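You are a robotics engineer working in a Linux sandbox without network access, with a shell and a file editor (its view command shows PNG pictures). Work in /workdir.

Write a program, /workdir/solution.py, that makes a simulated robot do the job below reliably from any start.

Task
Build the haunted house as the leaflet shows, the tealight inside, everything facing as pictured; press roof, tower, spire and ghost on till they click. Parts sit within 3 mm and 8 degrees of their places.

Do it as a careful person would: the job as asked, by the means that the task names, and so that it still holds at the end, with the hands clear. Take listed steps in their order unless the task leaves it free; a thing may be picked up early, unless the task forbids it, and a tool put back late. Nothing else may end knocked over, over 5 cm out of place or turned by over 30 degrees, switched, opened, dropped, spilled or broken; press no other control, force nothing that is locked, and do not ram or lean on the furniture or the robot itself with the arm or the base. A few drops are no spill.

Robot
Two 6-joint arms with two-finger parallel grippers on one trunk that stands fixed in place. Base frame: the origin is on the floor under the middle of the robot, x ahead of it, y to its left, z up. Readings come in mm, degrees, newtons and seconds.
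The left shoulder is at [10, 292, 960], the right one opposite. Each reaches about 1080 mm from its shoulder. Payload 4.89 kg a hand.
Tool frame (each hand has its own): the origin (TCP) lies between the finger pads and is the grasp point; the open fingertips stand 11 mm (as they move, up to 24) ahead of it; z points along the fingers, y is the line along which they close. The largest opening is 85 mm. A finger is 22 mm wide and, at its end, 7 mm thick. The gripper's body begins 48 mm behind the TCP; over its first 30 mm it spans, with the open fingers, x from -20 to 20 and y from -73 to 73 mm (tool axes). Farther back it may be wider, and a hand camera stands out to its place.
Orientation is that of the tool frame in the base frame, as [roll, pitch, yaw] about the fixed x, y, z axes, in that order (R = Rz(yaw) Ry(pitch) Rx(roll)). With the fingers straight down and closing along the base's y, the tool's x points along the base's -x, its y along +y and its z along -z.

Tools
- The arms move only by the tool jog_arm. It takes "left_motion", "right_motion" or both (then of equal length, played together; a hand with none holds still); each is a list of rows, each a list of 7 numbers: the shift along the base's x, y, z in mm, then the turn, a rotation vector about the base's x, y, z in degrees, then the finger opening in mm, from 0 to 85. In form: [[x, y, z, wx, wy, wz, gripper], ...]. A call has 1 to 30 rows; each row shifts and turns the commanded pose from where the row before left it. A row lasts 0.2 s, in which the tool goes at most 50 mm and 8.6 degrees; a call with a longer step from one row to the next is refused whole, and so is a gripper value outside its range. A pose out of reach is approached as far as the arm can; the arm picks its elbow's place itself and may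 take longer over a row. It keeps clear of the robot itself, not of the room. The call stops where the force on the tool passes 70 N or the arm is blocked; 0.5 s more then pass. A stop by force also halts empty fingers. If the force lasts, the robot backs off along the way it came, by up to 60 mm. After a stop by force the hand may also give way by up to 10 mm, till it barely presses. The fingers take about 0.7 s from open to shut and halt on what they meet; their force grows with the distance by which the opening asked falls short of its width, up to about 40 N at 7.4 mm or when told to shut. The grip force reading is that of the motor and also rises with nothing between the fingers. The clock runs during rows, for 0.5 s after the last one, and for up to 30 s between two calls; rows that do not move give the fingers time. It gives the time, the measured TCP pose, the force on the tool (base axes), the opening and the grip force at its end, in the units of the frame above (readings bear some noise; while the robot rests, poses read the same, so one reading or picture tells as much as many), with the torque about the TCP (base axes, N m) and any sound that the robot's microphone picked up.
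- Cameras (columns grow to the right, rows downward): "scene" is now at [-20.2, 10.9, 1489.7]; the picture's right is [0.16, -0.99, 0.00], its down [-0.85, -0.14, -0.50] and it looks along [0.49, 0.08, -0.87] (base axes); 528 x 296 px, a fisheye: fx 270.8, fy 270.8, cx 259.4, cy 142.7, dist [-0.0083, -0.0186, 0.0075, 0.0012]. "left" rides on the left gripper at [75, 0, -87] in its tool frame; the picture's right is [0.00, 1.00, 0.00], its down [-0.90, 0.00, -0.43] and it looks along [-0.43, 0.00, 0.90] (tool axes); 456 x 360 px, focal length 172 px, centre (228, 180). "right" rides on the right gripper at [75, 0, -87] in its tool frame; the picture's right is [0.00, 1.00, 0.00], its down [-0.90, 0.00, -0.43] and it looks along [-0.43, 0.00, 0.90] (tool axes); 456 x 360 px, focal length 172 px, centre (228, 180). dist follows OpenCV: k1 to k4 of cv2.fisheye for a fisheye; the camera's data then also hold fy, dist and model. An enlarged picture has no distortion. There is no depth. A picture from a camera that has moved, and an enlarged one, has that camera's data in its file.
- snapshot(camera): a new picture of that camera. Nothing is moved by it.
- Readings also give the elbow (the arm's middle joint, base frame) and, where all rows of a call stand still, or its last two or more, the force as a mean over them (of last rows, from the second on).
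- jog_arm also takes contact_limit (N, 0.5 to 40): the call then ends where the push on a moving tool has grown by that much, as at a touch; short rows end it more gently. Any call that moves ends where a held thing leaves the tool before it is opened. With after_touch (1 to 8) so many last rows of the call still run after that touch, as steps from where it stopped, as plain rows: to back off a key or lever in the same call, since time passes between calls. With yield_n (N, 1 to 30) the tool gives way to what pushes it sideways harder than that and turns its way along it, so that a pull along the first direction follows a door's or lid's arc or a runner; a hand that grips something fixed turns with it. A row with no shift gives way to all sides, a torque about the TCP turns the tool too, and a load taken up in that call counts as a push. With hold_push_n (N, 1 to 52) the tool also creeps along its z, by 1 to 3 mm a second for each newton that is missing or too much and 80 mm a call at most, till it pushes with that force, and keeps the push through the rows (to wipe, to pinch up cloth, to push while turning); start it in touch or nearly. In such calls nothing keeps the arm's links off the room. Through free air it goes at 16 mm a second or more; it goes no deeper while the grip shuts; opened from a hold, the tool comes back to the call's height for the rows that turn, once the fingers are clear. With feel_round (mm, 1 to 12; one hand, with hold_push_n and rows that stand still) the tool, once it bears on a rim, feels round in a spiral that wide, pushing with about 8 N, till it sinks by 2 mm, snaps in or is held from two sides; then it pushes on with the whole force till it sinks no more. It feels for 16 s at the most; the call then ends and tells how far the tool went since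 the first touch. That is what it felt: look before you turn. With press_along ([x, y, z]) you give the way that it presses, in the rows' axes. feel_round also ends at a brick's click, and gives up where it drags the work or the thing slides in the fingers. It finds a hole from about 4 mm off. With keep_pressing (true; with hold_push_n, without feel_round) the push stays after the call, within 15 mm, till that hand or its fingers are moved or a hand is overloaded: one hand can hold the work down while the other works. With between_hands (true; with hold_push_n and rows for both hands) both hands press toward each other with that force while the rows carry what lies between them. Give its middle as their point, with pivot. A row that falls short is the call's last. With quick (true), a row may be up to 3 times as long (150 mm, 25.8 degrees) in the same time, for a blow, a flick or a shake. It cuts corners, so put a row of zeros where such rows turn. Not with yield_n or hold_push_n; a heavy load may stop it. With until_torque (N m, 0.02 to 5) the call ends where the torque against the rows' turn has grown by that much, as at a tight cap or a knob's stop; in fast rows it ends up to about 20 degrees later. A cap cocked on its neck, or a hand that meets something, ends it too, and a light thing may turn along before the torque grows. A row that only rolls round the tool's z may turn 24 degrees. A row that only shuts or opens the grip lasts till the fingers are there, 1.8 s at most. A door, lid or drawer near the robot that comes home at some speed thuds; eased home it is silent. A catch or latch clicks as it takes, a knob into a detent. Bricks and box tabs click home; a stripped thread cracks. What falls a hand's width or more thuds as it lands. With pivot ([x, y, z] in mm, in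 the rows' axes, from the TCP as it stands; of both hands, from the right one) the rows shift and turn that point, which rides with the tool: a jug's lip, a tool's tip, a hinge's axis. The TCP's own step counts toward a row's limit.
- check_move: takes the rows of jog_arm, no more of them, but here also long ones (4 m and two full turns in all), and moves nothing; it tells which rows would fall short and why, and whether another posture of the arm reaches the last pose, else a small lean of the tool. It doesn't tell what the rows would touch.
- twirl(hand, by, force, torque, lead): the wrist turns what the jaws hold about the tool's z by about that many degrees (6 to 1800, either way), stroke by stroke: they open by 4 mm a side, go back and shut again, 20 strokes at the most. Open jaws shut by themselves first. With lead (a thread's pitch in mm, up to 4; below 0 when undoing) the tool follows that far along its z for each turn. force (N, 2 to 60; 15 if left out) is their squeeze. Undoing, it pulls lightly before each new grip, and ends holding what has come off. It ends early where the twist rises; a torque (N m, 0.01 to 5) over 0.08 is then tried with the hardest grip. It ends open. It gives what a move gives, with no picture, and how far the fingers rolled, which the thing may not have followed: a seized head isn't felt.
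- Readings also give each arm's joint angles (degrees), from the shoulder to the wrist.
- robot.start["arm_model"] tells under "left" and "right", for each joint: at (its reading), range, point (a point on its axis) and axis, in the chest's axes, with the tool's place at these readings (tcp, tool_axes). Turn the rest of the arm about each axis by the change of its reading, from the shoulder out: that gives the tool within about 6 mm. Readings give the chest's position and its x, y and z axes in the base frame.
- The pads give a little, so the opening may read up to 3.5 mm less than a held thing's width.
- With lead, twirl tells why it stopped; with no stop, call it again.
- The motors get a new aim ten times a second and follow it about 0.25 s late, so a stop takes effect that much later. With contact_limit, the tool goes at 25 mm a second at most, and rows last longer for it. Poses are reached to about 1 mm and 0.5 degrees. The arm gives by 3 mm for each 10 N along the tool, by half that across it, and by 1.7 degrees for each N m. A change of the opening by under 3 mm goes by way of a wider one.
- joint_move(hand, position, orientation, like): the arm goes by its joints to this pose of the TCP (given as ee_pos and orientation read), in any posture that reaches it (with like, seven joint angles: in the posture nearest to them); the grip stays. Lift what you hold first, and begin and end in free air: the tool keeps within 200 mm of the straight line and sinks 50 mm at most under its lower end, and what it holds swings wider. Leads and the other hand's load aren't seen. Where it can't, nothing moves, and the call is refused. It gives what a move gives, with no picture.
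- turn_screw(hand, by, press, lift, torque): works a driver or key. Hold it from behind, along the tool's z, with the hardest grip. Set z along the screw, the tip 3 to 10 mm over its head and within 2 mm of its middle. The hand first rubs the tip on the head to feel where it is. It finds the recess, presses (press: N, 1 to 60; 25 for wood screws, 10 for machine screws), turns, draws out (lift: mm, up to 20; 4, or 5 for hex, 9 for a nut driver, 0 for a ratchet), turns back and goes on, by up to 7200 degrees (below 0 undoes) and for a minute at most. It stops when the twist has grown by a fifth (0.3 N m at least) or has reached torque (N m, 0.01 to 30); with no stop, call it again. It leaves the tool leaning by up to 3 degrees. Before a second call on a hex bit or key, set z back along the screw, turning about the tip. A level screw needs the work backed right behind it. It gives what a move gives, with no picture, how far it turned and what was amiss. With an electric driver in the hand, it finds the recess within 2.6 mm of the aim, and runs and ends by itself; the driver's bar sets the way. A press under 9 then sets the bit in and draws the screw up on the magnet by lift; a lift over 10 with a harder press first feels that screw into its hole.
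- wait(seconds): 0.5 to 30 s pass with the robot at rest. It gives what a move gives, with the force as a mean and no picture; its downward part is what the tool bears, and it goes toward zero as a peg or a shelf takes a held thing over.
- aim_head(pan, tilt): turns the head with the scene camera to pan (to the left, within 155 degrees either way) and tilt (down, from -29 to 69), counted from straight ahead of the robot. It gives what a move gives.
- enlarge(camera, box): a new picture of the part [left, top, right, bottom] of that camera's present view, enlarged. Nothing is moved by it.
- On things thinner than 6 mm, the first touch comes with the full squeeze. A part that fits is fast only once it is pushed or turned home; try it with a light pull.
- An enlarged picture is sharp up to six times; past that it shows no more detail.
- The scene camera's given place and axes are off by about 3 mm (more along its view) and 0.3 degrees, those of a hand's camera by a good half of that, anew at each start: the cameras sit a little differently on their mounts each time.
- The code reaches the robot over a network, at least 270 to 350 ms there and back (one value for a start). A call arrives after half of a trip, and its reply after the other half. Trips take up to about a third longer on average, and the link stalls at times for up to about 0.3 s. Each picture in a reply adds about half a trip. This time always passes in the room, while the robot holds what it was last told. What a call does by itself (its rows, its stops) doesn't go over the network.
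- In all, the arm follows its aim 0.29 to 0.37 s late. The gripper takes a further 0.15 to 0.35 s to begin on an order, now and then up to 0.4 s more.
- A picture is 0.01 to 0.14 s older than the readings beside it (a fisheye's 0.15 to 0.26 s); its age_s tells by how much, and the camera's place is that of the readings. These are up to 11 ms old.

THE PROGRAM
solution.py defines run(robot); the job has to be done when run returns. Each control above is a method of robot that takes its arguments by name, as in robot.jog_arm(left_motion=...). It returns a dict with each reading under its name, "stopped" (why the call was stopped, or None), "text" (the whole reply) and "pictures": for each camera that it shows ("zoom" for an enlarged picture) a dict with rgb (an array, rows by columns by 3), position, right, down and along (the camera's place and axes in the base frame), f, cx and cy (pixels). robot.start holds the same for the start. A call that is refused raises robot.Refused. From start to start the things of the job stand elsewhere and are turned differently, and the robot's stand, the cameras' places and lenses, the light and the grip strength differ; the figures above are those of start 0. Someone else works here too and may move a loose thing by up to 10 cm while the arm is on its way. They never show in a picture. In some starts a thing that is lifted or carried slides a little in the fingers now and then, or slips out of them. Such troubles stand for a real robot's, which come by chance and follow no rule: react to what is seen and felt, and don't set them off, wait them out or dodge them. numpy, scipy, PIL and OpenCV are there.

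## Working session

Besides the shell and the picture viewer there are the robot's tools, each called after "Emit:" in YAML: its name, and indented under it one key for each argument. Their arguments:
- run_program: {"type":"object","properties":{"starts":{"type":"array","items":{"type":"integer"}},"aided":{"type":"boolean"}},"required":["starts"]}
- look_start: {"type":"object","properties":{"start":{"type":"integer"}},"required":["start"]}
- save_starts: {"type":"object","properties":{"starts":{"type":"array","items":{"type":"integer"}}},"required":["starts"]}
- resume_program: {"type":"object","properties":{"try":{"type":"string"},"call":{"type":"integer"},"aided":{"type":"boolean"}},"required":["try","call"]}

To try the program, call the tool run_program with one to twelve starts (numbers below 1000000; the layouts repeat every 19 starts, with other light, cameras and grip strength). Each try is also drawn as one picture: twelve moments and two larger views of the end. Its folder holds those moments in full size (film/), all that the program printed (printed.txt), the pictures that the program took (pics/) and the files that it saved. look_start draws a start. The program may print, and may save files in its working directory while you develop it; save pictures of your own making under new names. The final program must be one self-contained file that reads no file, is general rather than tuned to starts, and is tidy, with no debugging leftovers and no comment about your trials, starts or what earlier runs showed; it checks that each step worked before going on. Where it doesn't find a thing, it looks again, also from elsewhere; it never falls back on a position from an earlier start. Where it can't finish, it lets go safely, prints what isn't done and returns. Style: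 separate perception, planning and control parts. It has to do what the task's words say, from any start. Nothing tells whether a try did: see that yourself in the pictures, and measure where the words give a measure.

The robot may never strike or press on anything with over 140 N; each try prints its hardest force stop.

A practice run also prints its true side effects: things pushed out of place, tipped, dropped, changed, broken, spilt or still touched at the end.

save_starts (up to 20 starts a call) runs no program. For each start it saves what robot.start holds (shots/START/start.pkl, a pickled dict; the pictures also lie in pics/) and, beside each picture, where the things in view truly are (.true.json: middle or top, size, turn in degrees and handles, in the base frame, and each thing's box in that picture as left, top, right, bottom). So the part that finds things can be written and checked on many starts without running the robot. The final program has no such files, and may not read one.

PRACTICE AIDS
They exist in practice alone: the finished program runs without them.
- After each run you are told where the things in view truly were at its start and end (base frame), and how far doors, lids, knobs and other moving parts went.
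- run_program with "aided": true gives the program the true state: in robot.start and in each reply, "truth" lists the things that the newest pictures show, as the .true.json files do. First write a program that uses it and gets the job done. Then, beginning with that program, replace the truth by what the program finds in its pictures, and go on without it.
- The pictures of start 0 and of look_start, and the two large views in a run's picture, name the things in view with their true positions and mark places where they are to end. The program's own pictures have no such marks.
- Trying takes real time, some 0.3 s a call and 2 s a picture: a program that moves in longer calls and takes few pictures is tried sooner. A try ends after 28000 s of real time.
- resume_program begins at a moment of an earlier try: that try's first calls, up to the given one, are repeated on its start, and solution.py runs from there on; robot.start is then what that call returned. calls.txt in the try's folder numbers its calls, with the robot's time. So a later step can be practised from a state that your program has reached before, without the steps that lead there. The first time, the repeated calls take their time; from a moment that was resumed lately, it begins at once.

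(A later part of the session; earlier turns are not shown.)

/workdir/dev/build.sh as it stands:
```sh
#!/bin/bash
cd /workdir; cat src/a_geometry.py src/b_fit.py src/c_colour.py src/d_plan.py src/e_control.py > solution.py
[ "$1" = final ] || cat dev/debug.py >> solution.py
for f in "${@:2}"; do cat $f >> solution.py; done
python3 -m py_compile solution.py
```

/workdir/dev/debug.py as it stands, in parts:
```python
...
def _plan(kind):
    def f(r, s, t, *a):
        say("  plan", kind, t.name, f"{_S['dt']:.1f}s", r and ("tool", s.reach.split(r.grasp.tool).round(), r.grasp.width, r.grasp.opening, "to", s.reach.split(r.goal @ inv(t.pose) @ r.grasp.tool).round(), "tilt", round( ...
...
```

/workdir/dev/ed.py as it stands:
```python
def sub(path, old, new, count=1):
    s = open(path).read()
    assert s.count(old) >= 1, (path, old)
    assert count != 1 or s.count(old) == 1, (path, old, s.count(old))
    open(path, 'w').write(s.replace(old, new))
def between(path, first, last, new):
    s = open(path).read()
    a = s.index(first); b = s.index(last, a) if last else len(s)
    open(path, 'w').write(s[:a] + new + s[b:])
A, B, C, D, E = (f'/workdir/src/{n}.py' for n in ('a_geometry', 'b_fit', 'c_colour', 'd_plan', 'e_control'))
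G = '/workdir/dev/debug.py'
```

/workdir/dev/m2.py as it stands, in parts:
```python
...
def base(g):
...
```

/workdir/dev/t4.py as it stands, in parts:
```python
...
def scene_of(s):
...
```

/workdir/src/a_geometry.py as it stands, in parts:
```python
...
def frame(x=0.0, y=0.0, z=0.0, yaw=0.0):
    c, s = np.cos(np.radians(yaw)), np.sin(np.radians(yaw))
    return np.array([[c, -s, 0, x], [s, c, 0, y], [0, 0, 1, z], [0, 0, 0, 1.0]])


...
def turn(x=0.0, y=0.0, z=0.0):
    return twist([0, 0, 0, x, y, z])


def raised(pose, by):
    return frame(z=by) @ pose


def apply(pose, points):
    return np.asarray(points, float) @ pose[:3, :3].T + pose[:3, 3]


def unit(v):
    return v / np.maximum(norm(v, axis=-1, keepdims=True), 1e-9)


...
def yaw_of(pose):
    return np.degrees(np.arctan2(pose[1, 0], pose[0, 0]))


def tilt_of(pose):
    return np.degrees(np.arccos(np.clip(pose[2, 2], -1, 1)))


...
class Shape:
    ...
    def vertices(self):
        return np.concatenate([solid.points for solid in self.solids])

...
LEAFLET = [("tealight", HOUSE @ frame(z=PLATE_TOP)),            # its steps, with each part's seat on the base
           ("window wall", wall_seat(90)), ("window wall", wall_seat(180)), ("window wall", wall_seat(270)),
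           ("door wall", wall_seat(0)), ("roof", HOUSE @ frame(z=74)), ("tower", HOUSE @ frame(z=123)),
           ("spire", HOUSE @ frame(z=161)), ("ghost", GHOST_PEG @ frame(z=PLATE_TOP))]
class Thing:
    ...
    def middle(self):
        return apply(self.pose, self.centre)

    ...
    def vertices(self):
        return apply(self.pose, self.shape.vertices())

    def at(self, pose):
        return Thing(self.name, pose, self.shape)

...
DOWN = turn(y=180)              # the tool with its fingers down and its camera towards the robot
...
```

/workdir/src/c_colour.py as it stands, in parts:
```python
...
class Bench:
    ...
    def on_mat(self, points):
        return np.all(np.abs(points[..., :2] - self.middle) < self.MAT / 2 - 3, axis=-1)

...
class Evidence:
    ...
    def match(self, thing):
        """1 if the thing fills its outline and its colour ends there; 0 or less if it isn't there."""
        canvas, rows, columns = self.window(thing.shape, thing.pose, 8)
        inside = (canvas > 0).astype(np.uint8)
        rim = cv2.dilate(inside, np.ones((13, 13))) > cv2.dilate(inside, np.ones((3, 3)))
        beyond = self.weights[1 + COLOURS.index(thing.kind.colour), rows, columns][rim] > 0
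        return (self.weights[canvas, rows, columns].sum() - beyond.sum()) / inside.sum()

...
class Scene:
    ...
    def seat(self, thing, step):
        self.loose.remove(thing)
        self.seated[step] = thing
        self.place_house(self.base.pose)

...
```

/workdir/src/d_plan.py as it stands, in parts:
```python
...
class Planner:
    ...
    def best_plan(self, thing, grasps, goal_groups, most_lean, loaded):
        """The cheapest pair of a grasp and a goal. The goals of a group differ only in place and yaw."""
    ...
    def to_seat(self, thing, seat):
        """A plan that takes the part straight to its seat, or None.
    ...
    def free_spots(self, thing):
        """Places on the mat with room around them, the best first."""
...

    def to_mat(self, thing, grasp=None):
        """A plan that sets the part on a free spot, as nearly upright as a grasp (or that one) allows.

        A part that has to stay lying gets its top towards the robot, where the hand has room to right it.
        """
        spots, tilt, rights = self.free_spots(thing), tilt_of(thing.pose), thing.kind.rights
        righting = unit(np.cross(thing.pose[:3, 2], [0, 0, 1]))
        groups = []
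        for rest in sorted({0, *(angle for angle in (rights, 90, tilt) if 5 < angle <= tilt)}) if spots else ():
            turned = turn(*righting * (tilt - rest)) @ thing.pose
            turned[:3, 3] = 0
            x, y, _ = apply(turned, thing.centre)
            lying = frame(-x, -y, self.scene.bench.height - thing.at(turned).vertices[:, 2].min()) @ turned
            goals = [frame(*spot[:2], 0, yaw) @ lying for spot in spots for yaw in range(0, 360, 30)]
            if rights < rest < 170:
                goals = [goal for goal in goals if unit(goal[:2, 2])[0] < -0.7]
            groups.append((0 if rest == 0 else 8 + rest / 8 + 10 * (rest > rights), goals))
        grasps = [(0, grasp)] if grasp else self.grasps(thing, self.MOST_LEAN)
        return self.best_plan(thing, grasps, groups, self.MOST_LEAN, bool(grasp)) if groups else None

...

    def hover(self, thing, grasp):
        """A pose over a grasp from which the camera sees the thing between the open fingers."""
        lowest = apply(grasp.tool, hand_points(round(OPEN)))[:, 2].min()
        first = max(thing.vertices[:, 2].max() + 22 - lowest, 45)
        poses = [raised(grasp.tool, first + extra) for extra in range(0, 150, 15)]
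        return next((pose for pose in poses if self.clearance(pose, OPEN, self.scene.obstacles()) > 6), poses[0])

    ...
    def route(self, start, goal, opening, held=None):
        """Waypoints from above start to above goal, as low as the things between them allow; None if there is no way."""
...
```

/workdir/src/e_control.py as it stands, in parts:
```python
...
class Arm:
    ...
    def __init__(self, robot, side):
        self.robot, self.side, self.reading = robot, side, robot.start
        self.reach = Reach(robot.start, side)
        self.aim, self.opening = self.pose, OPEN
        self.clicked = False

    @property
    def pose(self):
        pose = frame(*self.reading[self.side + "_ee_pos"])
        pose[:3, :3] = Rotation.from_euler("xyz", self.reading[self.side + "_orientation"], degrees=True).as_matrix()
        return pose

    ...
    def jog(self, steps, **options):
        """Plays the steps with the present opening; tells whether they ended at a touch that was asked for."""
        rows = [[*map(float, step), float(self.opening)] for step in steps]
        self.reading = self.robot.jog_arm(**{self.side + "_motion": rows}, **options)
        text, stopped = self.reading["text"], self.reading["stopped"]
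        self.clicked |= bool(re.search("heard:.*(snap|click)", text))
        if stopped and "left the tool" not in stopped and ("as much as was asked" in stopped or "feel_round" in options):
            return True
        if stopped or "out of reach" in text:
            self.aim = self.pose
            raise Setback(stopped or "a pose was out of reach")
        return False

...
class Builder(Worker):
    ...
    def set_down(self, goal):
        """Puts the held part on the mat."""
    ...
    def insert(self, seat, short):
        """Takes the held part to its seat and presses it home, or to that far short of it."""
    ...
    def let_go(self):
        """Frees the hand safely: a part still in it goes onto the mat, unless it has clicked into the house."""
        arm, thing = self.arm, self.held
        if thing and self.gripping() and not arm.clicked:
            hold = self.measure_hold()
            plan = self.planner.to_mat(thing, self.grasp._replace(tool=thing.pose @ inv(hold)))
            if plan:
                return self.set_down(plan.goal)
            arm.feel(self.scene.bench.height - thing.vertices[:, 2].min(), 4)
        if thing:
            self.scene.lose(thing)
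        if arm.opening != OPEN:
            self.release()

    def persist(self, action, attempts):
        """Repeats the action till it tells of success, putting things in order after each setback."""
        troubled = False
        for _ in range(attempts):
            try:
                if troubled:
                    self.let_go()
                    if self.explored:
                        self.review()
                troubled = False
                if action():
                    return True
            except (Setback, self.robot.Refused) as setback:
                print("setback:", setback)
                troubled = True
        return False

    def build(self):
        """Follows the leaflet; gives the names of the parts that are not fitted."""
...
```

```bash
cd /workdir/dev && cat > t14.py <<'E'
from t13b import *
s=int(sys.argv[1]); step=int(sys.argv[2])
sc,pl=scene_of(s)
for i in range(step+1):
    th=max((t for t in sc.loose if t.name==LEAFLET[i][0]),key=lambda t:t.middle[0])
    if i<step: sc.seat(th,i)
print('base',sc.base.pose[:2,3],yaw_of(sc.base.pose),'mat',sc.bench.middle, 'seat',apply(sc.base.pose@LEAFLET[step][1],[0,0,0]),yaw_of(sc.base.pose@LEAFLET[step][1]))
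for spot in pl.free_spots(th):
    o=f'{spot[:2]}'
    for yaw in range(0,360,45):
        th.pose=frame(*spot[:2],742.5,yaw)@turn(y=90)@frame(yaw=90)@frame(z=-35)
        p=pl.to_seat(th,LEAFLET[step][1])
        o+=f' {yaw}:'+(f'{tilt_of(p.grasp.tool@DOWN):.0f}>{tilt_of(p.goal@inv(th.pose)@p.grasp.tool@DOWN):.0f}' if p else '--')
    print(o,flush=True)
E
export OMP_NUM_THREADS=1 OPENBLAS_NUM_THREADS=1; (timeout 500 python3 t14.py 8 3 > /tmp/a & timeout 500 python3 t14.py 3 1 > /tmp/b; wait); cat /tmp/a /tmp/b
```

```text
base [ 634. -399.] 178.0 mat [ 572. -352.] seat [ 690.61628217 -410.98317958  750.        ] 87.99999999999999
[ 432. -457.] 0:38>52 45:38>52 90:45>45 135:65>25 180:-- 225:55>35 270:30>60 315:30>60
[ 642. -282.] 0:38>52 45:30>60 90:30>60 135:30>60 180:45>45 225:-- 270:-- 315:30>60
[ 712. -282.] 0:30>60 45:38>52 90:30>60 135:30>60 180:45>45 225:-- 270:-- 315:38>52
base [ 561. -253.] 61.0 mat [ 572. -252.] seat [ 556.61708951 -240.28032643  750.        ] 151.0
[ 432. -182.] 0:30>60 45:30>60 90:38>52 135:45>45 180:45>45 225:30>60 270:30>60 315:30>60
[ 432. -392.] 0:38>52 45:30>60 90:38>52 135:45>45 180:-- 225:-- 270:-- 315:--
[ 712. -252.] 0:30>60 45:38>52 90:38>52 135:38>52 180:-- 225:45>45 270:30>60 315:38>52
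[ 712. -322.] 0:30>60 45:38>52 90:30>60 135:38>52 180:30>60 225:30>60 270:-- 315:30>60
```

```bash
cd /workdir/dev && cat > /tmp/e.py <<'E'
import sys; sys.path.insert(0,'/workdir/dev')
from ed import *
between(D,'    def to_mat(self','    def hover(self','''    def to_mat(self, thing, grasp=None, may_lie=None):
        """A plan that sets the part on a free spot, upright or so that it rights itself, or None.

        With may_lie, a test for poses, the part may also be left lying in a pose that passes it.
        """
        spots, tilt, rights = self.free_spots(thing), tilt_of(thing.pose), thing.kind.rights
        righting = unit(np.cross(thing.pose[:3, 2], [0, 0, 1]))
        rests = {0, *(angle for angle in (rights, 90, tilt) if 5 < angle <= tilt and (may_lie or angle <= rights))}
        groups = []
        for rest in sorted(rests):
            turned = turn(*righting * (tilt - rest)) @ thing.pose
            turned[:3, 3] = 0
            x, y, _ = apply(turned, thing.centre)
            lying = frame(-x, -y, self.scene.bench.height - thing.at(turned).vertices[:, 2].min()) @ turned
            goals = [frame(*spot[:2], 0, yaw) @ lying for spot in spots for yaw in range(0, 360, 30)]
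            if rights < rest < 135:
                goals = list(itertools.islice(filter(may_lie, goals), 8))
            if goals:
                groups.append((0 if rest == 0 else 8 + rest / 8 + 10 * (rest > rights), goals))
        grasps = [(0, grasp)] if grasp else self.grasps(thing, self.MOST_LEAN)
        return self.best_plan(thing, grasps, groups, self.MOST_LEAN, bool(grasp)) if groups else None

    def plan(self, thing, seat):
        """A plan to the seat if one is given, else one that stands the part up, else one that prepares for either."""
        def onward(part):
            return seat is not None and self.to_seat(part, seat) or self.to_mat(part)

        return onward(thing) or self.to_mat(thing, may_lie=lambda goal: onward(thing.at(goal)))

''')
sub(E,"plan = self.planner.to_mat(thing, self.grasp._replace(tool=thing.pose @ inv(hold)))","plan = self.planner.to_mat(thing, self.grasp._replace(tool=thing.pose @ inv(hold)), lambda goal: True)")
sub(G,"    def f(r, s, t, *a):","    def f(r, s, t, *a, **k):")
E
python3 /tmp/e.py; export OMP_NUM_THREADS=1 OPENBLAS_NUM_THREADS=1 && (timeout 550 python3 t13b.py 120 140 1,2,3,4 > /tmp/a & timeout 550 python3 t13b.py 200 224 0,5,6,7,8 > /tmp/b; wait); cut -c1-200 /tmp/a /tmp/b | sed 's/@\[[^]]*\] top \[[^]]*\] room [0-9]*//g'
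```

```text
120 L6 window wall tilt 90 at [150. 171.] room 1: (10>10 rest 90)  ok 65>25 z775 19s
121 L7 window wall tilt 90 at [102.  50.] room 18: (0>0 rest 90)  ok 45>45 z785 40s
122 L8 window wall tilt 90 at [26. 86.] room 12: (0>0 rest 90)  ok 38>52 z785 20s
123 L9 door wall tilt 90 at [-106.  141.] room 14: ok 45>45 z785 2s
124 L10 window wall tilt 90 at [ 71. 106.] room 11: (0>0 rest 90)  ok 30>60 z775 75s
125 L11 window wall tilt 90 at [160.  99.] room 11: (0>0 rest 90)  ok 38>52 z785 25s
126 L12 window wall tilt 90 at [ -77. -131.] room 5: (0>0 rest 90)  (30>60 rest 0)  ok 0>0 z750 24s
127 L13 door wall tilt 90 at [-20.  37.] room 12: (0>0 rest 90)  ok 38>52 z775 66s
128 L14 window wall tilt 90 at [161. 181.] room 2: (0>0 rest 90)  ok 55>35 z775 16s
129 L15 window wall tilt 90 at [-123.   62.] room 6: (0>0 rest 90)  ok 45>45 z785 18s
130 L16 window wall tilt 90 at [128.  76.] room 18: ok 38>52 z795 2s
131 L17 door wall tilt 90 at [-10.  84.] room 7: (30>60 rest 0)  ok 0>0 z750 3s
132 L18 window wall tilt 90 at [76. 32.] room 22: ok 45>45 z785 1s
133 L0 window wall tilt 90 at [123. 226.] room 2: (0>0 rest 90)  (30>60 rest 0)  ok 0>0 z750 19s
134 L1 window wall tilt 90 at [-110.  123.] room 4: ok 45>45 z785 1s
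135 L2 door wall tilt 180 at [-63. 115.] room 10: (0>0 rest 180)  (10>17 rest 153)  (0>0 rest 180) @[ 632. -232.] top [-0. -0.] 
136 L3 window wall tilt 90 at [121.  78.] room 4: (0>0 rest 90)  ok 38>52 z795 13s
137 L4 window wall tilt 90 at [117.  73.] room 9: (0>0 rest 90)  ok 38>52 z785 25s
138 L5 window wall tilt 180 at [ 33. 101.] room 21: (0>0 rest 180)  (0>1 rest 179)  (0>0 rest 180) @[ 531. -112.] top [0. 0.] room
139 L6 door wall tilt 90 at [-128.   47.] room 9: ok 45>45 z785 1s
200 L10 tealight tilt 90 at [-87. 113.] room 23: (20>30 rest 40)  ok 0>0 z750 9s
201 L11 roof tilt 121 at [   6. -156.] room 19: FAIL 52s
202 L12 tower tilt 90 at [  -7. -107.] room 16: (10>55 rest 25)  ok 0>0 z863 4s
203 L13 spire tilt 112 at [-19. -28.] room 3: (28>38 rest 90)  (30>47 rest 35)  ok 0>0 z901 167s
204 L14 ghost tilt 94 at [-159. -101.] room 40: (38>56 rest 0)  ok 0>0 z750 5s
205 L15 tealight tilt 90 at [70. 63.] room 5: (33>60 rest 0)  ok 0>0 z750 7s
206 L16 roof tilt 121 at [  24. -198.] room 8: (30>51 rest 40)  ok 0>0 z814 4s
207 L17 tower tilt 153 at [-33. -69.] room 38: (20>43 rest 90)  (10>55 rest 25)  ok 0>0 z863 26s
208 L18 spire tilt 112 at [-56. 247.] room 20: (24>59 rest 35)  ok 0>0 z901 7s
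209 L0 ghost tilt 94 at [-149.  111.] room 40: (45>49 rest 0)  ok 0>0 z750 7s
210 L1 tealight tilt 90 at [-120.  -96.] room 33: (38>52 rest 0)  ok 0>0 z750 11s
211 L2 roof tilt 121 at [-55. -94.] room 20: (20>61 rest 40)  ok 0>0 z814 3s
212 L3 tower tilt 90 at [-112.  213.] room 40: (45>45 rest 0)  ok 0>0 z863 5s
213 L4 spire tilt 112 at [-136. -101.] room 40: (55>57 rest 0)  ok 0>0 z901 8s
214 L5 ghost tilt 94 at [ 75. -93.] room 21: (31>49 rest 15)  ok 0>0 z750 7s
215 L6 tealight tilt 90 at [ 40. 244.] room 8: FAIL 141s
216 L7 roof tilt 121 at [75.  2.] room 20: FAIL 7s
```

```bash
cd /workdir/dev && cat > /tmp/e.py <<'E'
import sys; sys.path.insert(0,'/workdir/dev')
from ed import *
sub(E,"""        self.clicked = False

    @property
    def pose""","""        self.clicked, self.knocks = False, 0

    @property
    def pose""")
sub(E,"""        if stopped and "left the tool" not in stopped and ("as much as was asked" in stopped or "feel_round" in options):
            return True
        if stopped or""","""        if stopped and "left the tool" not in stopped:
            if "as much as was asked" in stopped or "feel_round" in options:
                return True
            self.knocks += 1
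        if stopped or""")
sub(E,"""                troubled = True
        return False""","""                troubled = True
                if self.arm.knocks > 2:     # there is something in the room that the planner doesn't know of
                    break
        return False""")
sub(E,"""            if plan:
                return self.set_down(plan.goal)""","""            if plan and self.planner.route(arm.aim, raised(plan.goal, 20) @ inv(hold), arm.width, thing):
                return self.set_down(plan.goal)""")
E
python3 /tmp/e.py; ./build.sh dev; grep -h "stopped\|SETBACK" ../runs/017_start*/log.txt | cut -c1-160 | sort | uniq -c | sort -rn | head -20
```

```text
      1 !!! SETBACK 94.2 the tealight is not where it was
      1 !!! SETBACK 873.0 stopped in row 7 (right hand): the held thing left the tool; the commanded pose is now the measured one
      1 !!! SETBACK 8.8 stopped in row 3 (right hand): the arm was blocked (forearm on something outside); the commanded pose is now the measured one
      1 !!! SETBACK 621.1 the window wall is not where it was
      1 !!! SETBACK 618.3 the door wall is not where it was
      1 !!! SETBACK 605.8 the ghost is not where it was
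      1 !!! SETBACK 6.1 stopped in row 3 (right hand): the arm was blocked (forearm on something outside); the commanded pose is now the measured one
      1 !!! SETBACK 483.3 stopped in row 9 (right hand): the held thing left the tool; the commanded pose is now the measured one
      1 !!! SETBACK 399.1 stopped in row 13 (right hand): the held thing left the tool; the commanded pose is now the measured one
      1 !!! SETBACK 392.7 the door wall is not where it was
      1 !!! SETBACK 379.4 stopped in row 15 (right hand): the held thing left the tool; the commanded pose is now the measured one
      1 !!! SETBACK 304.7 stopped in row 7 (right hand): the held thing left the tool; the commanded pose is now the measured one
      1 !!! SETBACK 3.8 stopped in row 4 (right hand): the arm was blocked (forearm on something outside); the commanded pose is now the measured one
      1 !!! SETBACK 12.9 stopped in row 3 (right hand): the arm was blocked (forearm on something outside); the commanded pose is now the measured one
      1 !!! SETBACK 10.8 stopped in row 3 (right hand): the arm was blocked (forearm on something outside); the commanded pose is now the measured one
      1     jog 876.1 {} [603.1 -243.7 885.9 yaw 30.9 tilt 0.1] [0.6, 0.0, -0.5] 0.0 TOUCH ['stopped in row 7 (right hand): the held thing left the tool; the commanded 
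      1     jog 8.8 {} [506.3 -450.1 1089.8 yaw 0.4 tilt 0.2] [0.6, 0.0, -0.1] 85.1 TOUCH ['the right forearm leant on something, up to 71 N', 'hardest press of base, t
      1     jog 6.1 {} [506.5 -459.4 1090.8 yaw -0.0 tilt 0.1] [-0.9, 0.0, 0.1] 85.1 TOUCH ['the right forearm leant on something, up to 58 N', 'stops so far: 1', 'stop
      1     jog 485.8 {} [577.7 -317.5 867.0 yaw -21.6 tilt 8.2] [0.9, 0.7, -0.6] 0.0 TOUCH ['heard: thud', 'stopped in row 9 (right hand): the held thing left the tool
      1     jog 402.5 {} [727.9 -128.3 905.7 yaw 43.3 tilt 1.6] [-0.7, 0.9, 0.4] 0.0 TOUCH ['stopped in row 13 (right hand): the held thing left the tool; the commanded
```

Emit:
run_program:
  starts: [7,9,10,11,12,13]
  aided: true

```text
start 7: the program ran to its end; ended at 1279 s after 498 calls; force stops 0; side effects: none; picture: runs/021_start7/film.png
truly, at the start (base frame, mm): house base middle [740.0, -269.0, 780.0], turned -84.0 degrees; door wall middle [739.0, -88.0, 778.0], turned -90.0 degrees; window wall middle [784.0, -88.0, 778.0], turned -90.0 degrees; window wall middle [829.0, -88.0, 778.0], turned -90.0 degrees; window wall middle [874.0, -88.0, 778.0], turned -90.0 degrees; battery tealight middle [795.0, -408.0, 757.0], turned 92.0 degrees; house roof middle [894.0, -309.0, 768.0], turned -74.0 degrees; house tower middle [655.0, -102.0, 762.0], turned 156.0 degrees; tower spire middle [656.0, -490.0, 770.0], turned 126.0 degrees; yard ghost middle [823.0, -524.0, 761.0], turned 40.0 degrees; grinning pumpkin middle [686.0, 72.0, 755.0], turned -76.0 degrees; top hat middle [681.0, 157.0, 753.0], turned -90.0 degrees; toy candle middle [788.0, 102.0, 770.0], turned -90.0 degrees; raven middle [660.0, 234.0, 757.0], turned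 -102.0 degrees; picket fence middle [831.0, 64.0, 766.0], turned -90.0 degrees; picket fence middle [831.0, 140.0, 766.0], turned -90.0 degrees
truly, at the end (base frame, mm): house base middle [739.0, -267.0, 780.0], turned -82.0 degrees; door wall middle [713.0, -247.0, 785.0], turned 98.0 degrees; window wall middle [741.0, -209.0, 785.0], turned -172.0 degrees; window wall middle [778.0, -237.0, 785.0], turned 98.0 degrees; window wall middle [750.0, -275.0, 785.0], turned 8.0 degrees; battery tealight middle [746.0, -242.0, 767.0], turned 165.0 degrees; house roof middle [745.0, -242.0, 842.0], turned -82.0 degrees; house tower middle [745.0, -242.0, 885.0], turned -172.0 degrees; tower spire middle [745.0, -242.0, 931.0], turned -150.0 degrees; yard ghost middle [716.0, -323.0, 771.0], turned -80.0 degrees; raven middle [660.0, 234.0, 757.0], turned -102.0 degrees
setback: the tealight is not where it was
setback: stopped in row 16 (right hand): the held thing left the tool; the commanded pose is now the measured one
setback: stopped in row 22 (right hand): the held thing left the tool; the commanded pose is now the measured one
setback: the ghost has slipped out
the haunted house is built
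CHECK ok

start 9: the program ran to its end; ended at 794 s after 344 calls; force stops 0; side effects: none; picture: runs/021_start9/film.png
truly, at the start (base frame, mm): house base middle [702.0, -298.0, 780.0], turned -107.0 degrees; door wall middle [688.0, -138.0, 778.0], turned -90.0 degrees; window wall middle [733.0, -138.0, 778.0], turned -90.0 degrees; window wall middle [778.0, -138.0, 778.0], turned -90.0 degrees; window wall middle [823.0, -138.0, 778.0], turned -90.0 degrees; battery tealight middle [636.0, -525.0, 757.0], turned 75.0 degrees; house roof middle [845.0, -540.0, 768.0], turned -158.0 degrees; house tower middle [567.0, -230.0, 762.0], turned -156.0 degrees; tower spire middle [641.0, -446.0, 770.0], turned -75.0 degrees; yard ghost middle [863.0, -360.0, 761.0], turned 100.0 degrees; grinning pumpkin middle [636.0, 22.0, 755.0], turned -76.0 degrees; top hat middle [631.0, 107.0, 753.0], turned -90.0 degrees; toy candle middle [738.0, 52.0, 770.0], turned -90.0 degrees; picket fence middle [781.0, 14.0, 766.0], turned -90.0 degrees; raven middle [610.0, 184.0, 757.0], turned -102.0 degrees; picket fence middle [781.0, 90.0, 766.0], turned -90.0 degrees
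truly, at the end (base frame, mm): house base middle [701.0, -298.0, 780.0], turned -107.0 degrees; door wall middle [687.0, -268.0, 785.0], turned -107.0 degrees; window wall middle [728.0, -246.0, 785.0], turned 163.0 degrees; window wall middle [749.0, -287.0, 785.0], turned -107.0 degrees; window wall middle [708.0, -309.0, 785.0], turned 163.0 degrees; battery tealight middle [718.0, -277.0, 767.0], turned 148.0 degrees; house roof middle [718.0, -278.0, 842.0], turned -107.0 degrees; house tower middle [718.0, -278.0, 885.0], turned 163.0 degrees; tower spire middle [718.0, -278.0, 931.0], turned -92.0 degrees; yard ghost middle [657.0, -338.0, 771.0], turned -107.0 degrees; raven middle [610.0, 184.0, 757.0], turned -102.0 degrees
setback: the tower is not where it was
the haunted house is built
CHECK ok

start 10: the program ran to its end; ended at 749 s after 352 calls; force stops 0; side effects: none; picture: runs/021_start10/film.png
truly, at the start (base frame, mm): house base middle [743.0, -243.0, 780.0], turned 91.0 degrees; door wall middle [689.0, -88.0, 778.0], turned -90.0 degrees; window wall middle [734.0, -88.0, 778.0], turned -90.0 degrees; window wall middle [779.0, -88.0, 778.0], turned -90.0 degrees; window wall middle [824.0, -88.0, 778.0], turned -90.0 degrees; battery tealight middle [606.0, -92.0, 757.0], turned -116.0 degrees; house roof middle [745.0, -436.0, 768.0], turned 84.0 degrees; house tower middle [584.0, -480.0, 762.0], turned 124.0 degrees; tower spire middle [609.0, -274.0, 770.0], turned -160.0 degrees; yard ghost middle [851.0, -171.0, 761.0], turned -37.0 degrees; grinning pumpkin middle [636.0, 72.0, 755.0], turned -76.0 degrees; top hat middle [631.0, 157.0, 753.0], turned -90.0 degrees; toy candle middle [738.0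, 102.0, 770.0], turned -90.0 degrees; picket fence middle [781.0, 64.0, 766.0], turned -90.0 degrees; raven middle [610.0, 234.0, 757.0], turned -102.0 degrees; picket fence middle [781.0, 140.0, 766.0], turned -90.0 degrees
truly, at the end (base frame, mm): house base middle [746.0, -241.0, 780.0], turned 91.0 degrees; door wall middle [769.0, -264.0, 785.0], turned -89.0 degrees; window wall middle [737.0, -298.0, 785.0], turned -179.0 degrees; window wall middle [703.0, -265.0, 785.0], turned -89.0 degrees; window wall middle [736.0, -232.0, 785.0], turned -179.0 degrees; battery tealight middle [736.0, -264.0, 767.0], turned -146.0 degrees; house roof middle [736.0, -265.0, 842.0], turned -180.0 degrees; house tower middle [736.0, -265.0, 885.0], turned -180.0 degrees; tower spire middle [736.0, -265.0, 931.0], turned -175.0 degrees; yard ghost middle [776.0, -188.0, 771.0], turned 90.0 degrees; raven middle [610.0, 234.0, 757.0], turned -102.0 degrees; top hat middle [631.0, 157.0, 753.0], turned -90.0 degrees
setback: stopped in row 7 (right hand): the held thing left the tool; the commanded pose is now the measured one
the haunted house is built
CHECK ok

start 11: the program ran to its end; ended at 884 s after 382 calls; force stops 0; side effects: none; picture: runs/021_start11/film.png
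truly, at the start (base frame, mm): house base middle [696.0, -256.0, 780.0], turned -91.0 degrees; door wall middle [639.0, -88.0, 778.0], turned -90.0 degrees; window wall middle [684.0, -88.0, 778.0], turned -90.0 degrees; window wall middle [729.0, -88.0, 778.0], turned -90.0 degrees; window wall middle [774.0, -88.0, 778.0], turned -90.0 degrees; battery tealight middle [837.0, -196.0, 757.0], turned 37.0 degrees; house roof middle [645.0, -410.0, 768.0], turned -176.0 degrees; house tower middle [819.0, -374.0, 762.0], turned 44.0 degrees; tower spire middle [530.0, -339.0, 770.0], turned -94.0 degrees; yard ghost middle [564.0, -35.0, 761.0], turned 125.0 degrees; grinning pumpkin middle [586.0, 72.0, 755.0], turned -76.0 degrees; toy candle middle [688.0, 102.0, 770.0], turned -90.0 degrees; top hat middle [581.0, 157.0, 753.0], turned -90.0 degrees; picket fence middle [731.0, 64.0, 766.0], turned -90.0 degrees; picket fence middle [731.0, 140.0, 766.0], turned -90.0 degrees; grave cross middle [786.0, 64.0, 779.0], turned -90.0 degrees
truly, at the end (base frame, mm): house base middle [693.0, -257.0, 780.0], turned -91.0 degrees; door wall middle [670.0, -232.0, 785.0], turned -91.0 degrees; window wall middle [704.0, -199.0, 785.0], turned 179.0 degrees; window wall middle [736.0, -234.0, 785.0], turned -91.0 degrees; window wall middle [703.0, -266.0, 785.0], turned 179.0 degrees; house roof middle [704.0, -233.0, 842.0], turned 179.0 degrees; house tower middle [704.0, -233.0, 885.0], turned 89.0 degrees; tower spire middle [704.0, -233.0, 931.0], turned -99.0 degrees; yard ghost middle [662.0, -308.0, 771.0], turned -90.0 degrees; raven middle [560.0, 234.0, 757.0], turned -102.0 degrees; graveyard plinth middle [701.0, 307.0, 771.0], turned -90.0 degrees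; top hat middle [581.0, 157.0, 753.0], turned -90.0 degrees; grinning pumpkin middle [586.0, 72.0, 755.0], turned -76.0 degrees
setback: stopped in row 5 (right hand): the held thing left the tool; the commanded pose is now the measured one
the haunted house is built
CHECK ok

start 12: the program ran to its end; ended at 855 s after 372 calls; force stops 0; side effects: none; picture: runs/021_start12/film.png
truly, at the start (base frame, mm): house base middle [683.0, -296.0, 780.0], turned 100.0 degrees; door wall middle [689.0, -138.0, 778.0], turned -90.0 degrees; window wall middle [734.0, -138.0, 778.0], turned -90.0 degrees; window wall middle [779.0, -138.0, 778.0], turned -90.0 degrees; window wall middle [824.0, -138.0, 778.0], turned -90.0 degrees; battery tealight middle [747.0, -437.0, 757.0], turned 69.0 degrees; house roof middle [883.0, -232.0, 768.0], turned 91.0 degrees; house tower middle [676.0, -510.0, 762.0], turned 118.0 degrees; tower spire middle [844.0, -375.0, 770.0], turned 120.0 degrees; yard ghost middle [686.0, -580.0, 761.0], turned -105.0 degrees; grinning pumpkin middle [636.0, 22.0, 755.0], turned -76.0 degrees; top hat middle [631.0, 107.0, 753.0], turned -90.0 degrees; toy candle middle [738.0, 52.0, 770.0], turned -90.0 degrees; raven middle [610.0, 184.0, 757.0], turned -102.0 degrees; picket fence middle [781.0, 14.0, 766.0], turned -90.0 degrees; picket fence middle [781.0, 90.0, 766.0], turned -90.0 degrees
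truly, at the end (base frame, mm): house base middle [684.0, -294.0, 780.0], turned 98.0 degrees; door wall middle [710.0, -314.0, 785.0], turned 98.0 degrees; window wall middle [682.0, -352.0, 785.0], turned -172.0 degrees; window wall middle [645.0, -324.0, 785.0], turned 98.0 degrees; window wall middle [673.0, -286.0, 785.0], turned -172.0 degrees; battery tealight middle [677.0, -319.0, 767.0], turned 77.0 degrees; house roof middle [677.0, -319.0, 842.0], turned 98.0 degrees; house tower middle [677.0, -319.0, 885.0], turned -172.0 degrees; tower spire middle [677.0, -319.0, 931.0], turned 128.0 degrees; yard ghost middle [707.0, -238.0, 771.0], turned 98.0 degrees; raven middle [610.0, 184.0, 757.0], turned -102.0 degrees; grinning pumpkin middle [636.0, 22.0, 755.0], turned -76.0 degrees
setback: the ghost is not where it was
the haunted house is built
CHECK ok

start 13: the program ran to its end; ended at 1380 s after 509 calls; force stops 0; side effects: none; picture: runs/021_start13/film.png
truly, at the start (base frame, mm): house base middle [853.0, -283.0, 780.0], turned -5.0 degrees; door wall middle [739.0, -88.0, 778.0], turned -90.0 degrees; window wall middle [784.0, -88.0, 778.0], turned -90.0 degrees; window wall middle [829.0, -88.0, 778.0], turned -90.0 degrees; window wall middle [874.0, -88.0, 778.0], turned -90.0 degrees; battery tealight middle [614.0, -244.0, 757.0], turned 126.0 degrees; house roof middle [794.0, -460.0, 768.0], turned 179.0 degrees; house tower middle [881.0, -406.0, 762.0], turned -5.0 degrees; tower spire middle [705.0, -211.0, 770.0], turned -124.0 degrees; yard ghost middle [786.0, -173.0, 761.0], turned 76.0 degrees; grinning pumpkin middle [686.0, 72.0, 755.0], turned -76.0 degrees; top hat middle [681.0, 157.0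, 753.0], turned -90.0 degrees; raven middle [660.0, 234.0, 757.0], turned -102.0 degrees; toy candle middle [788.0, 102.0, 770.0], turned -90.0 degrees; picket fence middle [831.0, 64.0, 766.0], turned -90.0 degrees; picket fence middle [831.0, 140.0, 766.0], turned -90.0 degrees
truly, at the end (base frame, mm): house base middle [849.0, -288.0, 780.0], turned -5.0 degrees; door wall middle [824.0, -309.0, 785.0], turned 176.0 degrees; window wall middle [829.0, -243.0, 785.0], turned 175.0 degrees; window wall middle [794.0, -273.0, 785.0], turned -95.0 degrees; window wall middle [859.0, -278.0, 785.0], turned -94.0 degrees; battery tealight middle [827.0, -275.0, 767.0], turned 121.0 degrees; house roof middle [826.0, -276.0, 842.0], turned -94.0 degrees; house tower middle [826.0, -276.0, 885.0], turned -5.0 degrees; tower spire middle [826.0, -276.0, 931.0], turned -129.0 degrees; yard ghost middle [899.0, -322.0, 771.0], turned -3.0 degrees; raven middle [660.0, 234.0, 757.0], turned -102.0 degrees
setback: the window wall is not where it was
setback: the window wall is not where it was
setback: the window wall is not where it was
setback: the door wall is not where it was
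setback: the door wall is not where it was
setback: the ghost is not where it was
the haunted house is built
CHECK ok
```

```bash
cd /workdir && grep -n "SETBACK\|=====\|review\|calibrated" runs/021_start13/log.txt | cut -c1-170; grep -B3 "SETBACK" runs/021_start13/log.txt | cut -c1-230 | head -40
```

```text
10:calibrated [-0.66, 0.57, 3.05, 0.07, 0.0, 0.04] mat [768.0, -252.0] 740.12 leaflet [1013.0 -251.9 740.0 yaw -2.0 tilt 0.0] clutter 2
11:===== tealight 81.5
31:===== window wall 148.1
34:!!! SETBACK 167.7 the window wall is not where it was
35:== review 167.7 ['window wall']
43:===== window wall 211.6
67:===== window wall 287.8
70:!!! SETBACK 313.8 the window wall is not where it was
71:== review 313.8 ['window wall']
80:===== window wall 356.1
100:===== window wall 422.2
103:!!! SETBACK 449.4 the window wall is not where it was
104:== review 449.4 ['window wall']
113:===== window wall 498.2
133:===== door wall 558.7
136:!!! SETBACK 586.1 the door wall is not where it was
137:== review 586.1 ['door wall']
171:===== door wall 771.1
174:!!! SETBACK 788.2 the door wall is not where it was
175:== review 788.2 ['door wall']
183:===== door wall 840.2
210:===== roof 928.6
227:===== tower 985.3
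244:===== spire 1040.2
261:===== ghost 1090.1
285:===== ghost 1203.0
287:!!! SETBACK 1205.7 the ghost is not where it was
288:== review 1205.7 ['ghost']
297:===== ghost 1253.0
===== window wall 148.1
  plan seat window wall 10.6s ('tool', array([ 877., -520.,  816.,  -27.,  -12.,  -66.]), 5, 22, 'to', array([ 862., -281.,  848.,   30.,   -3.,   85.]), 'tilt', 0, 'z', 775)
  rest window wall [880.1 -533.1 743.1 yaw -55.0 tilt 0.0] share 0.07 moved [0.39, -6.67, -0.0] 11.03 ov012 [([874.0, -88.0, 778.0], -90.0, 0)]
!!! SETBACK 167.7 the window wall is not where it was
--
===== window wall 287.8
  plan seat window wall 13.0s ('tool', array([ 836., -539.,  823.,  -35.,  -15.,  -66.]), 5, 22, 'to', array([ 827., -240.,  855.,   -3.,  -38.,   -5.]), 'tilt', 0, 'z', 775)
  rest window wall [836.3 -539.3 743.1 yaw -73.9 tilt 0.0] share 0.09 moved [-2.33, 5.35, -0.0] -7.85 ov029 [([864.0, -276.0, 785.0], -94.0, 0)]
!!! SETBACK 313.8 the window wall is not where it was
--
===== window wall 422.2
  plan seat window wall 15.1s ('tool', array([ 790., -547.,  814.,  -35.,  -15.,  114.]), 5, 22, 'to', array([ 798., -254.,  846.,  -38.,    3.,   85.]), 'tilt', 0, 'z', 775)
  rest window wall [795.5 -558.4 743.1 yaw -72.7 tilt 0.0] share 0.23 moved [-2.05, 4.51, 0.0] -6.68 ov046 [([864.0, -276.0, 785.0], -94.0, 0)]
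!!! SETBACK 449.4 the window wall is not where it was
--
===== door wall 558.7
  plan seat door wall 15.0s ('tool', array([ 749., -564.,  812.,  -41.,  -18.,  -66.]), 5, 22, 'to', array([ 808., -306.,  844.,   -3.,  -45.,   -4.]), 'tilt', 0, 'z', 775)
  rest door wall [755.3 -573.3 743.1 yaw -57.2 tilt 0.0] share 0.0 moved [-1.11, 7.93, -0.0] 8.79 ov064 [([739.0, -88.0, 778.0], -90.0, 0)]
!!! SETBACK 586.1 the door wall is not where it was
--
===== door wall 771.1
  plan seat door wall 4.9s ('tool', array([753., -99., 774.,  11., -56.,  -9.]), 56, 73, 'to', array([ 827., -300.,  857.,  -34.,    3.,   86.]), 'tilt', 0, 'z', 785)
  rest door wall [830.4 -110.3 765.8 yaw 76.7 tilt 89.3] share 0.36 moved [6.18, -5.64, 0.0] -12.89 ov096 [([739.0, -88.0, 778.0], -90.0, 0)]
!!! SETBACK 788.2 the door wall is not where it was
--
  release clicked False [([803.0, -112.0, 781.0], 136.0, 1)]
===== ghost 1203.0
  rest ghost [792.9 -113.0 740.1 yaw 75.0 tilt 0.0] share 0.3 moved [-10.07, -0.98, -0.0] -9.55 ov147 [([802.0, -112.0, 781.0], 136.0, 0)]
!!! SETBACK 1205.7 the ghost is not where it was
```

```bash
cd /workdir && head -12 runs/021_start13/log.txt | cut -c1-200; ls runs/021_start13/pics | head -20; cat dev/t12.py; cat dev/mont.py; python3 dev/mont.py 3 180 1 $(ls runs/021_start13/pics/*zoom*.png | head -6)
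```

```text
  standing base 0.82 [850.9 -283.2 740.0 yaw -4.9 tilt 0.0] 3.7s
  standing window wall 0.46 [996.9 -491.7 743.0 yaw 128.8 tilt 0.0] 4.5s
  standing roof 0.94 [791.8 -462.0 740.0 yaw -1.6 tilt 0.0] 1.3s
  standing spire 0.82 [703.4 -211.7 740.0 yaw 0.0 tilt 0.0] 0.3s
  standing tower 0.66 [879.1 -406.5 740.0 yaw 82.8 tilt 0.0] 0.6s
  standing tealight 0.9 [611.4 -244.6 740.0 yaw 0.0 tilt 0.0] 0.3s
  standing ghost 0.8 [784.4 -172.7 740.0 yaw 12.4 tilt 0.0] 0.2s
  rest base [850.8 -282.9 740.0 yaw -4.8 tilt 0.0] share 0.8 moved [-0.1, 0.32, 0.0] 0.11 ov001 [([853.0, -283.0, 780.0], -5.0, 0)]
  fit calibrate [852.4 -283.6 740.1 yaw -4.9 tilt 0.0] share 0.93 change [1.68, -0.61, 0.12, -0.0, 0.0, -0.09] ov002
calibrated [-0.66, 0.57, 3.05, 0.07, 0.0, 0.04] mat [768.0, -252.0] 740.12 leaflet [1013.0 -251.9 740.0 yaw -2.0 tilt 0.0] clutter 2
===== tealight 81.5
  plan seat tealight 1.2s ('tool', array([ 611., -245.,  769.,    0.,    0.,   -0.]), 37.5, 54.5, 'to', array([ 829., -272.,  779.,   -0.,    0.,   -5.]), 'tilt', 0, 'z', 750)
000_left.json
000_left.png
000_right.json
000_right.png
000_scene.json
000_scene.png
004_zoom.json
004_zoom.png
006_zoom.json
006_zoom.png
009_zoom.json
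009_zoom.png
011_zoom.json
011_zoom.png
014_zoom.json
014_zoom.png
017_zoom.json
017_zoom.png
020_zoom.json
020_zoom.png
from t5 import *
import time
for run in sys.argv[1:]:
    s=int(run.split('start')[1]); w=[t for t in truth(s) if t['name']=='door wall'][0]['centre']; true=np.array([w[0]+33,w[1]-164])
    V=[View(load(f)) for f in pics(run)[:7]]; V=[v for v in V if 300<v.focal<400 and v.eye[2]>1150][:5]
    for v in V: v.occluders=[Thing('fingers',v.given@inv(CAMERA_MOUNT),finger_shape(85))]
    sc=Scene(); b=sc.bench; ok=b.find_mat(V[:1]); e1=b.middle-true; b.find_mat(V[1:]); b.find_leaflet(V[1:])
    ev=lambda:[Evidence(v,b,sc.things()) for v in V[1:]]
    m,sc.base=find_standing(ev(),Thing('base',np.eye(4)),740); E=ev(); t=time.process_time(); r=find_rack(E,740)
    print(run,len(V),ok,e1,b.middle-true,round(m,2),r and ((r[0].pose[:2,3]-w[:2]).round(1),round(yaw_of(r[0].pose),1),[round(max(e.match(x) for e in E),2) for x in r[1:]]),round(time.process_time()-t,1))
import sys,glob
from PIL import Image, ImageDraw
def mont(files,cols,out,rot=0,scale=1):
    ims=[Image.open(f).convert('RGB').rotate(rot) for f in files]
    w=int(max(i.width for i in ims)*scale); h=int(max(i.height for i in ims)*scale)
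    rows=(len(ims)+cols-1)//cols
    W=Image.new('RGB',(w*cols,h*rows))
    for i,im in enumerate(ims):
        im=im.resize((int(im.width*scale),int(im.height*scale)),Image.LANCZOS)
        ImageDraw.Draw(im).text((2,2),files[i].split('/')[-1][:-4],fill=(0,255,255))
        W.paste(im,((i%cols)*w,(i//cols)*h))
    W.save(out)
if __name__=='__main__':
    mont(sys.argv[4:],int(sys.argv[1]),'/workdir/pics/m.png',int(sys.argv[2]),float(sys.argv[3]))
```

View /workdir/pics/m.png

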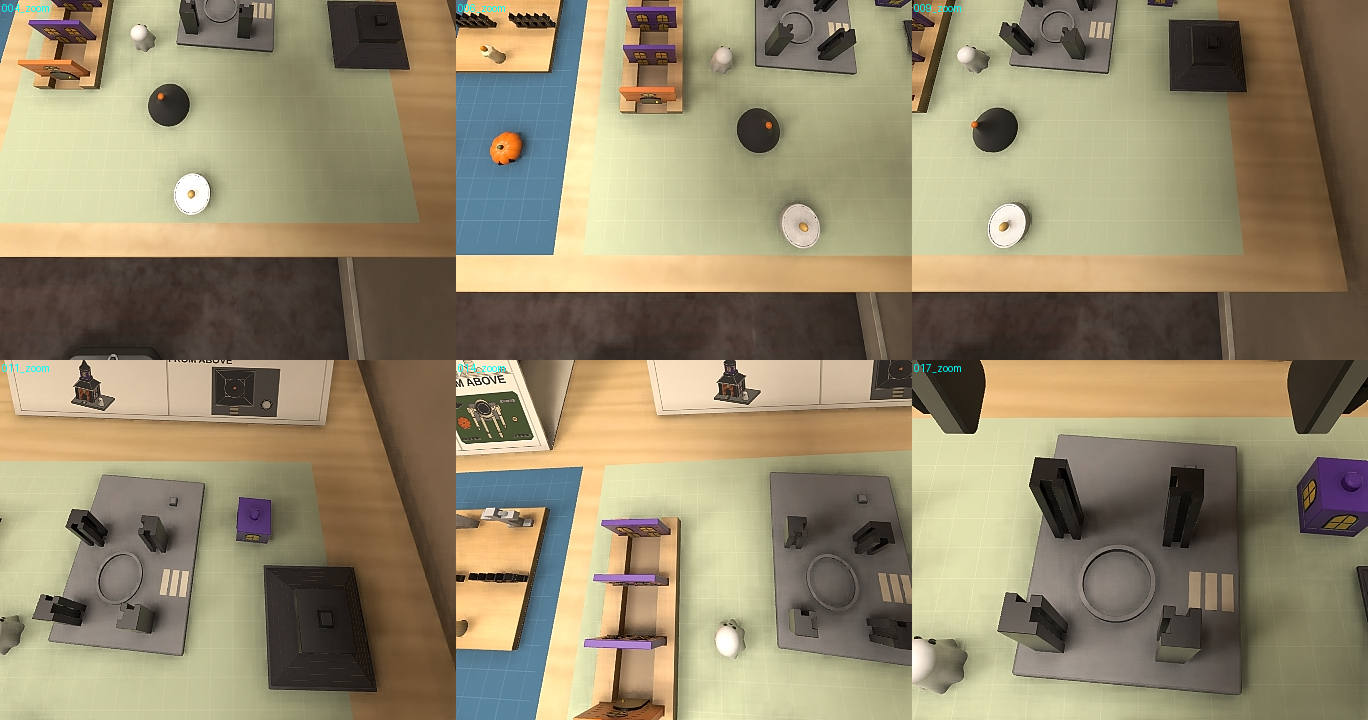

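```bash
cd /workdir/dev && cat > /tmp/e.py <<'E'
import sys; sys.path.insert(0,'/workdir/dev')
from ed import *
between(C,'        neutral, dark = hues["neutral"]','        explained = np.zeros_like','''        neutral, dark, wood = hues["neutral"], light < -0.95, hues["wood"] & bench.on_mat(ground)
        masks = [np.ones_like(hidden), neutral & (light > -0.8) & (light < -0.1),
                 neutral & (light < -0.6) | dark & ~hues["purple"] & ~hues["blue"] & ~hues["orange"],
                 neutral & (light > -0.55), hues["purple"], hues["orange"] | wood,
                 hues["yellow"] | hues["orange"] | wood, wood]
''')
E
python3 /tmp/e.py; export OMP_NUM_THREADS=1 OPENBLAS_NUM_THREADS=1; ls ../runs | tr '\n' ' '; (python3 t12.py 021_start{7,9,10,11,12,13} > /tmp/a & python3 t12.py 017_start{2,4,5,6,8} > /tmp/b; wait); cat /tmp/a /tmp/b | sed 's/np.float..//g'
```

```text
002_start1 003_start1 004_start1 005_start1 006_start1 007_start1 008_start1 009_start1 009_start12 009_start15 009_start16 009_start18 009_start2 009_start3 009_start6 010_start0 012_start18 013_start0 014_start0 015_start0 016_start1 016_start2 016_start3 016_start4 016_start5 016_start6 017_start2 017_start4 017_start5 017_start6 017_start7 017_start8 018_start5 019_start0 020_start0 021_start10 021_start11 021_start12 021_start13 021_start7 021_start9 021_start7 5 True [-8.  0.] [-4.  0.] 0.87 (array([-1. ,  0.7]), (-89.1), [(0.42), (0.4), (0.47), (0.15)]) 3.8
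021_start9 5 True [-1. -2.] [-1. -2.] 0.89 (array([ 1. , -1.5]), (-90.1), [(0.17), (0.34), (0.48), (0.16)]) 5.8
021_start10 5 True [-2.  0.] [-2.  0.] 0.87 (array([-0.6, -0.4]), (-89.7), [(0.24), (0.43), (0.56), (0.21)]) 5.3
021_start11 5 True [0. 0.] [-4.  0.] 0.85 (array([-1.8,  1.3]), (-89.9), [(0.21), (0.39), (0.54), (0.0)]) 5.4
021_start12 5 True [-2.  2.] [-2.  2.] 0.95 (array([-1.2,  1.6]), (-89.7), [(0.07), (0.35), (0.32), (0.2)]) 6.5
021_start13 5 True [-4. -4.] [-4.  0.] 0.82 (array([-1.9,  0.3]), (-90.0), [(0.26), (0.41), (0.56), (0.15)]) 4.5
017_start2 5 True [0. 2.] [0. 2.] 0.86 (array([1.6, 1.2]), (-89.2), [(0.21), (0.4), (0.56), (0.2)]) 4.5
017_start4 5 True [-1.  0.] [-1.  0.] 0.88 (array([ 0.1, -2.9]), (-88.3), [(0.13), (0.34), (0.49), (0.08)]) 5.3
017_start5 5 True [-3. -4.] [1. 0.] 0.85 (array([ 0.1, -2.1]), (-89.0), [(0.35), (0.46), (0.54), (0.16)]) 8.2
017_start6 5 True [ 0. -4.] [0. 0.] 0.89 (array([ 1.7, -1.6]), (-89.6), [(0.27), (0.37), (0.48), (0.14)]) 8.1
017_start8 5 True [0. 0.] [0. 0.] 0.7 (array([-0.6, -1.5]), (-90.5), [(0.09), (0.32), (0.45), (0.37)]) 6.1
```

```bash
cd /workdir/dev && cat > /tmp/e.py <<'E'
import sys; sys.path.insert(0,'/workdir/dev')
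from ed import *
between(C,'    seen = max(evidence.match(whole)','def best_turn','''    rack, *walls = (part.at(whole.pose @ part.pose) for part in parts)
    seen = np.median([max(evidence.match(wall) for evidence in evidences) for wall in walls]) > 0.1
    return [rack, *walls] if seen else None


''')
E
python3 /tmp/e.py; cd ..; for s in 9 12 7; do grep -B1 "SETBACK" runs/021_start$s/log.txt | cut -c1-230; done; python3 dev/mont.py 3 180 1 runs/021_start13/ov14[6789]* runs/021_start13/ov15[01]*
```

```text
  rest tower [575.4 -239.5 740.1 yaw 39.0 tilt 0.0] share 0.0 moved [7.47, -7.39, 0.0] 15.22 ov059 [([588.0, -296.0, 762.0], -163.0, 0)]
!!! SETBACK 510.5 the tower is not where it was
  rest ghost [683.8 -588.0 740.2 yaw 17.1 tilt 0.0] share 0.0 moved [-3.13, -8.2, -0.0] -0.01 ov071 [([626.0, -549.0, 761.0], -101.0, 0)]
!!! SETBACK 605.5 the ghost is not where it was
  rest tealight [794.9 -416.7 740.0 yaw 0.0 tilt 0.0] share 0.03 moved [1.01, -8.0, -0.0] 0.0 ov003 [([741.0, -384.0, 757.0], 97.0, 0)]
!!! SETBACK 92.4 the tealight is not where it was
--
  route 0.2s [[784.0, -88.0, 902.0], [744.0, -211.0, 913.0]]
!!! SETBACK 379.1 stopped in row 16 (right hand): the held thing left the tool; the commanded pose is now the measured one
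--
  route 0.2s [[742.0, -89.0, 903.0], [715.0, -248.0, 913.0]]
!!! SETBACK 665.7 stopped in row 22 (right hand): the held thing left the tool; the commanded pose is now the measured one
--
    jog 1115.4 {} [900.5 -389.4 987.6 yaw -10.6 tilt 30.2] [-0.1, -0.4, 0.5] 0.0  ['heard: thud']
!!! SETBACK 1115.4 the ghost has slipped out
```

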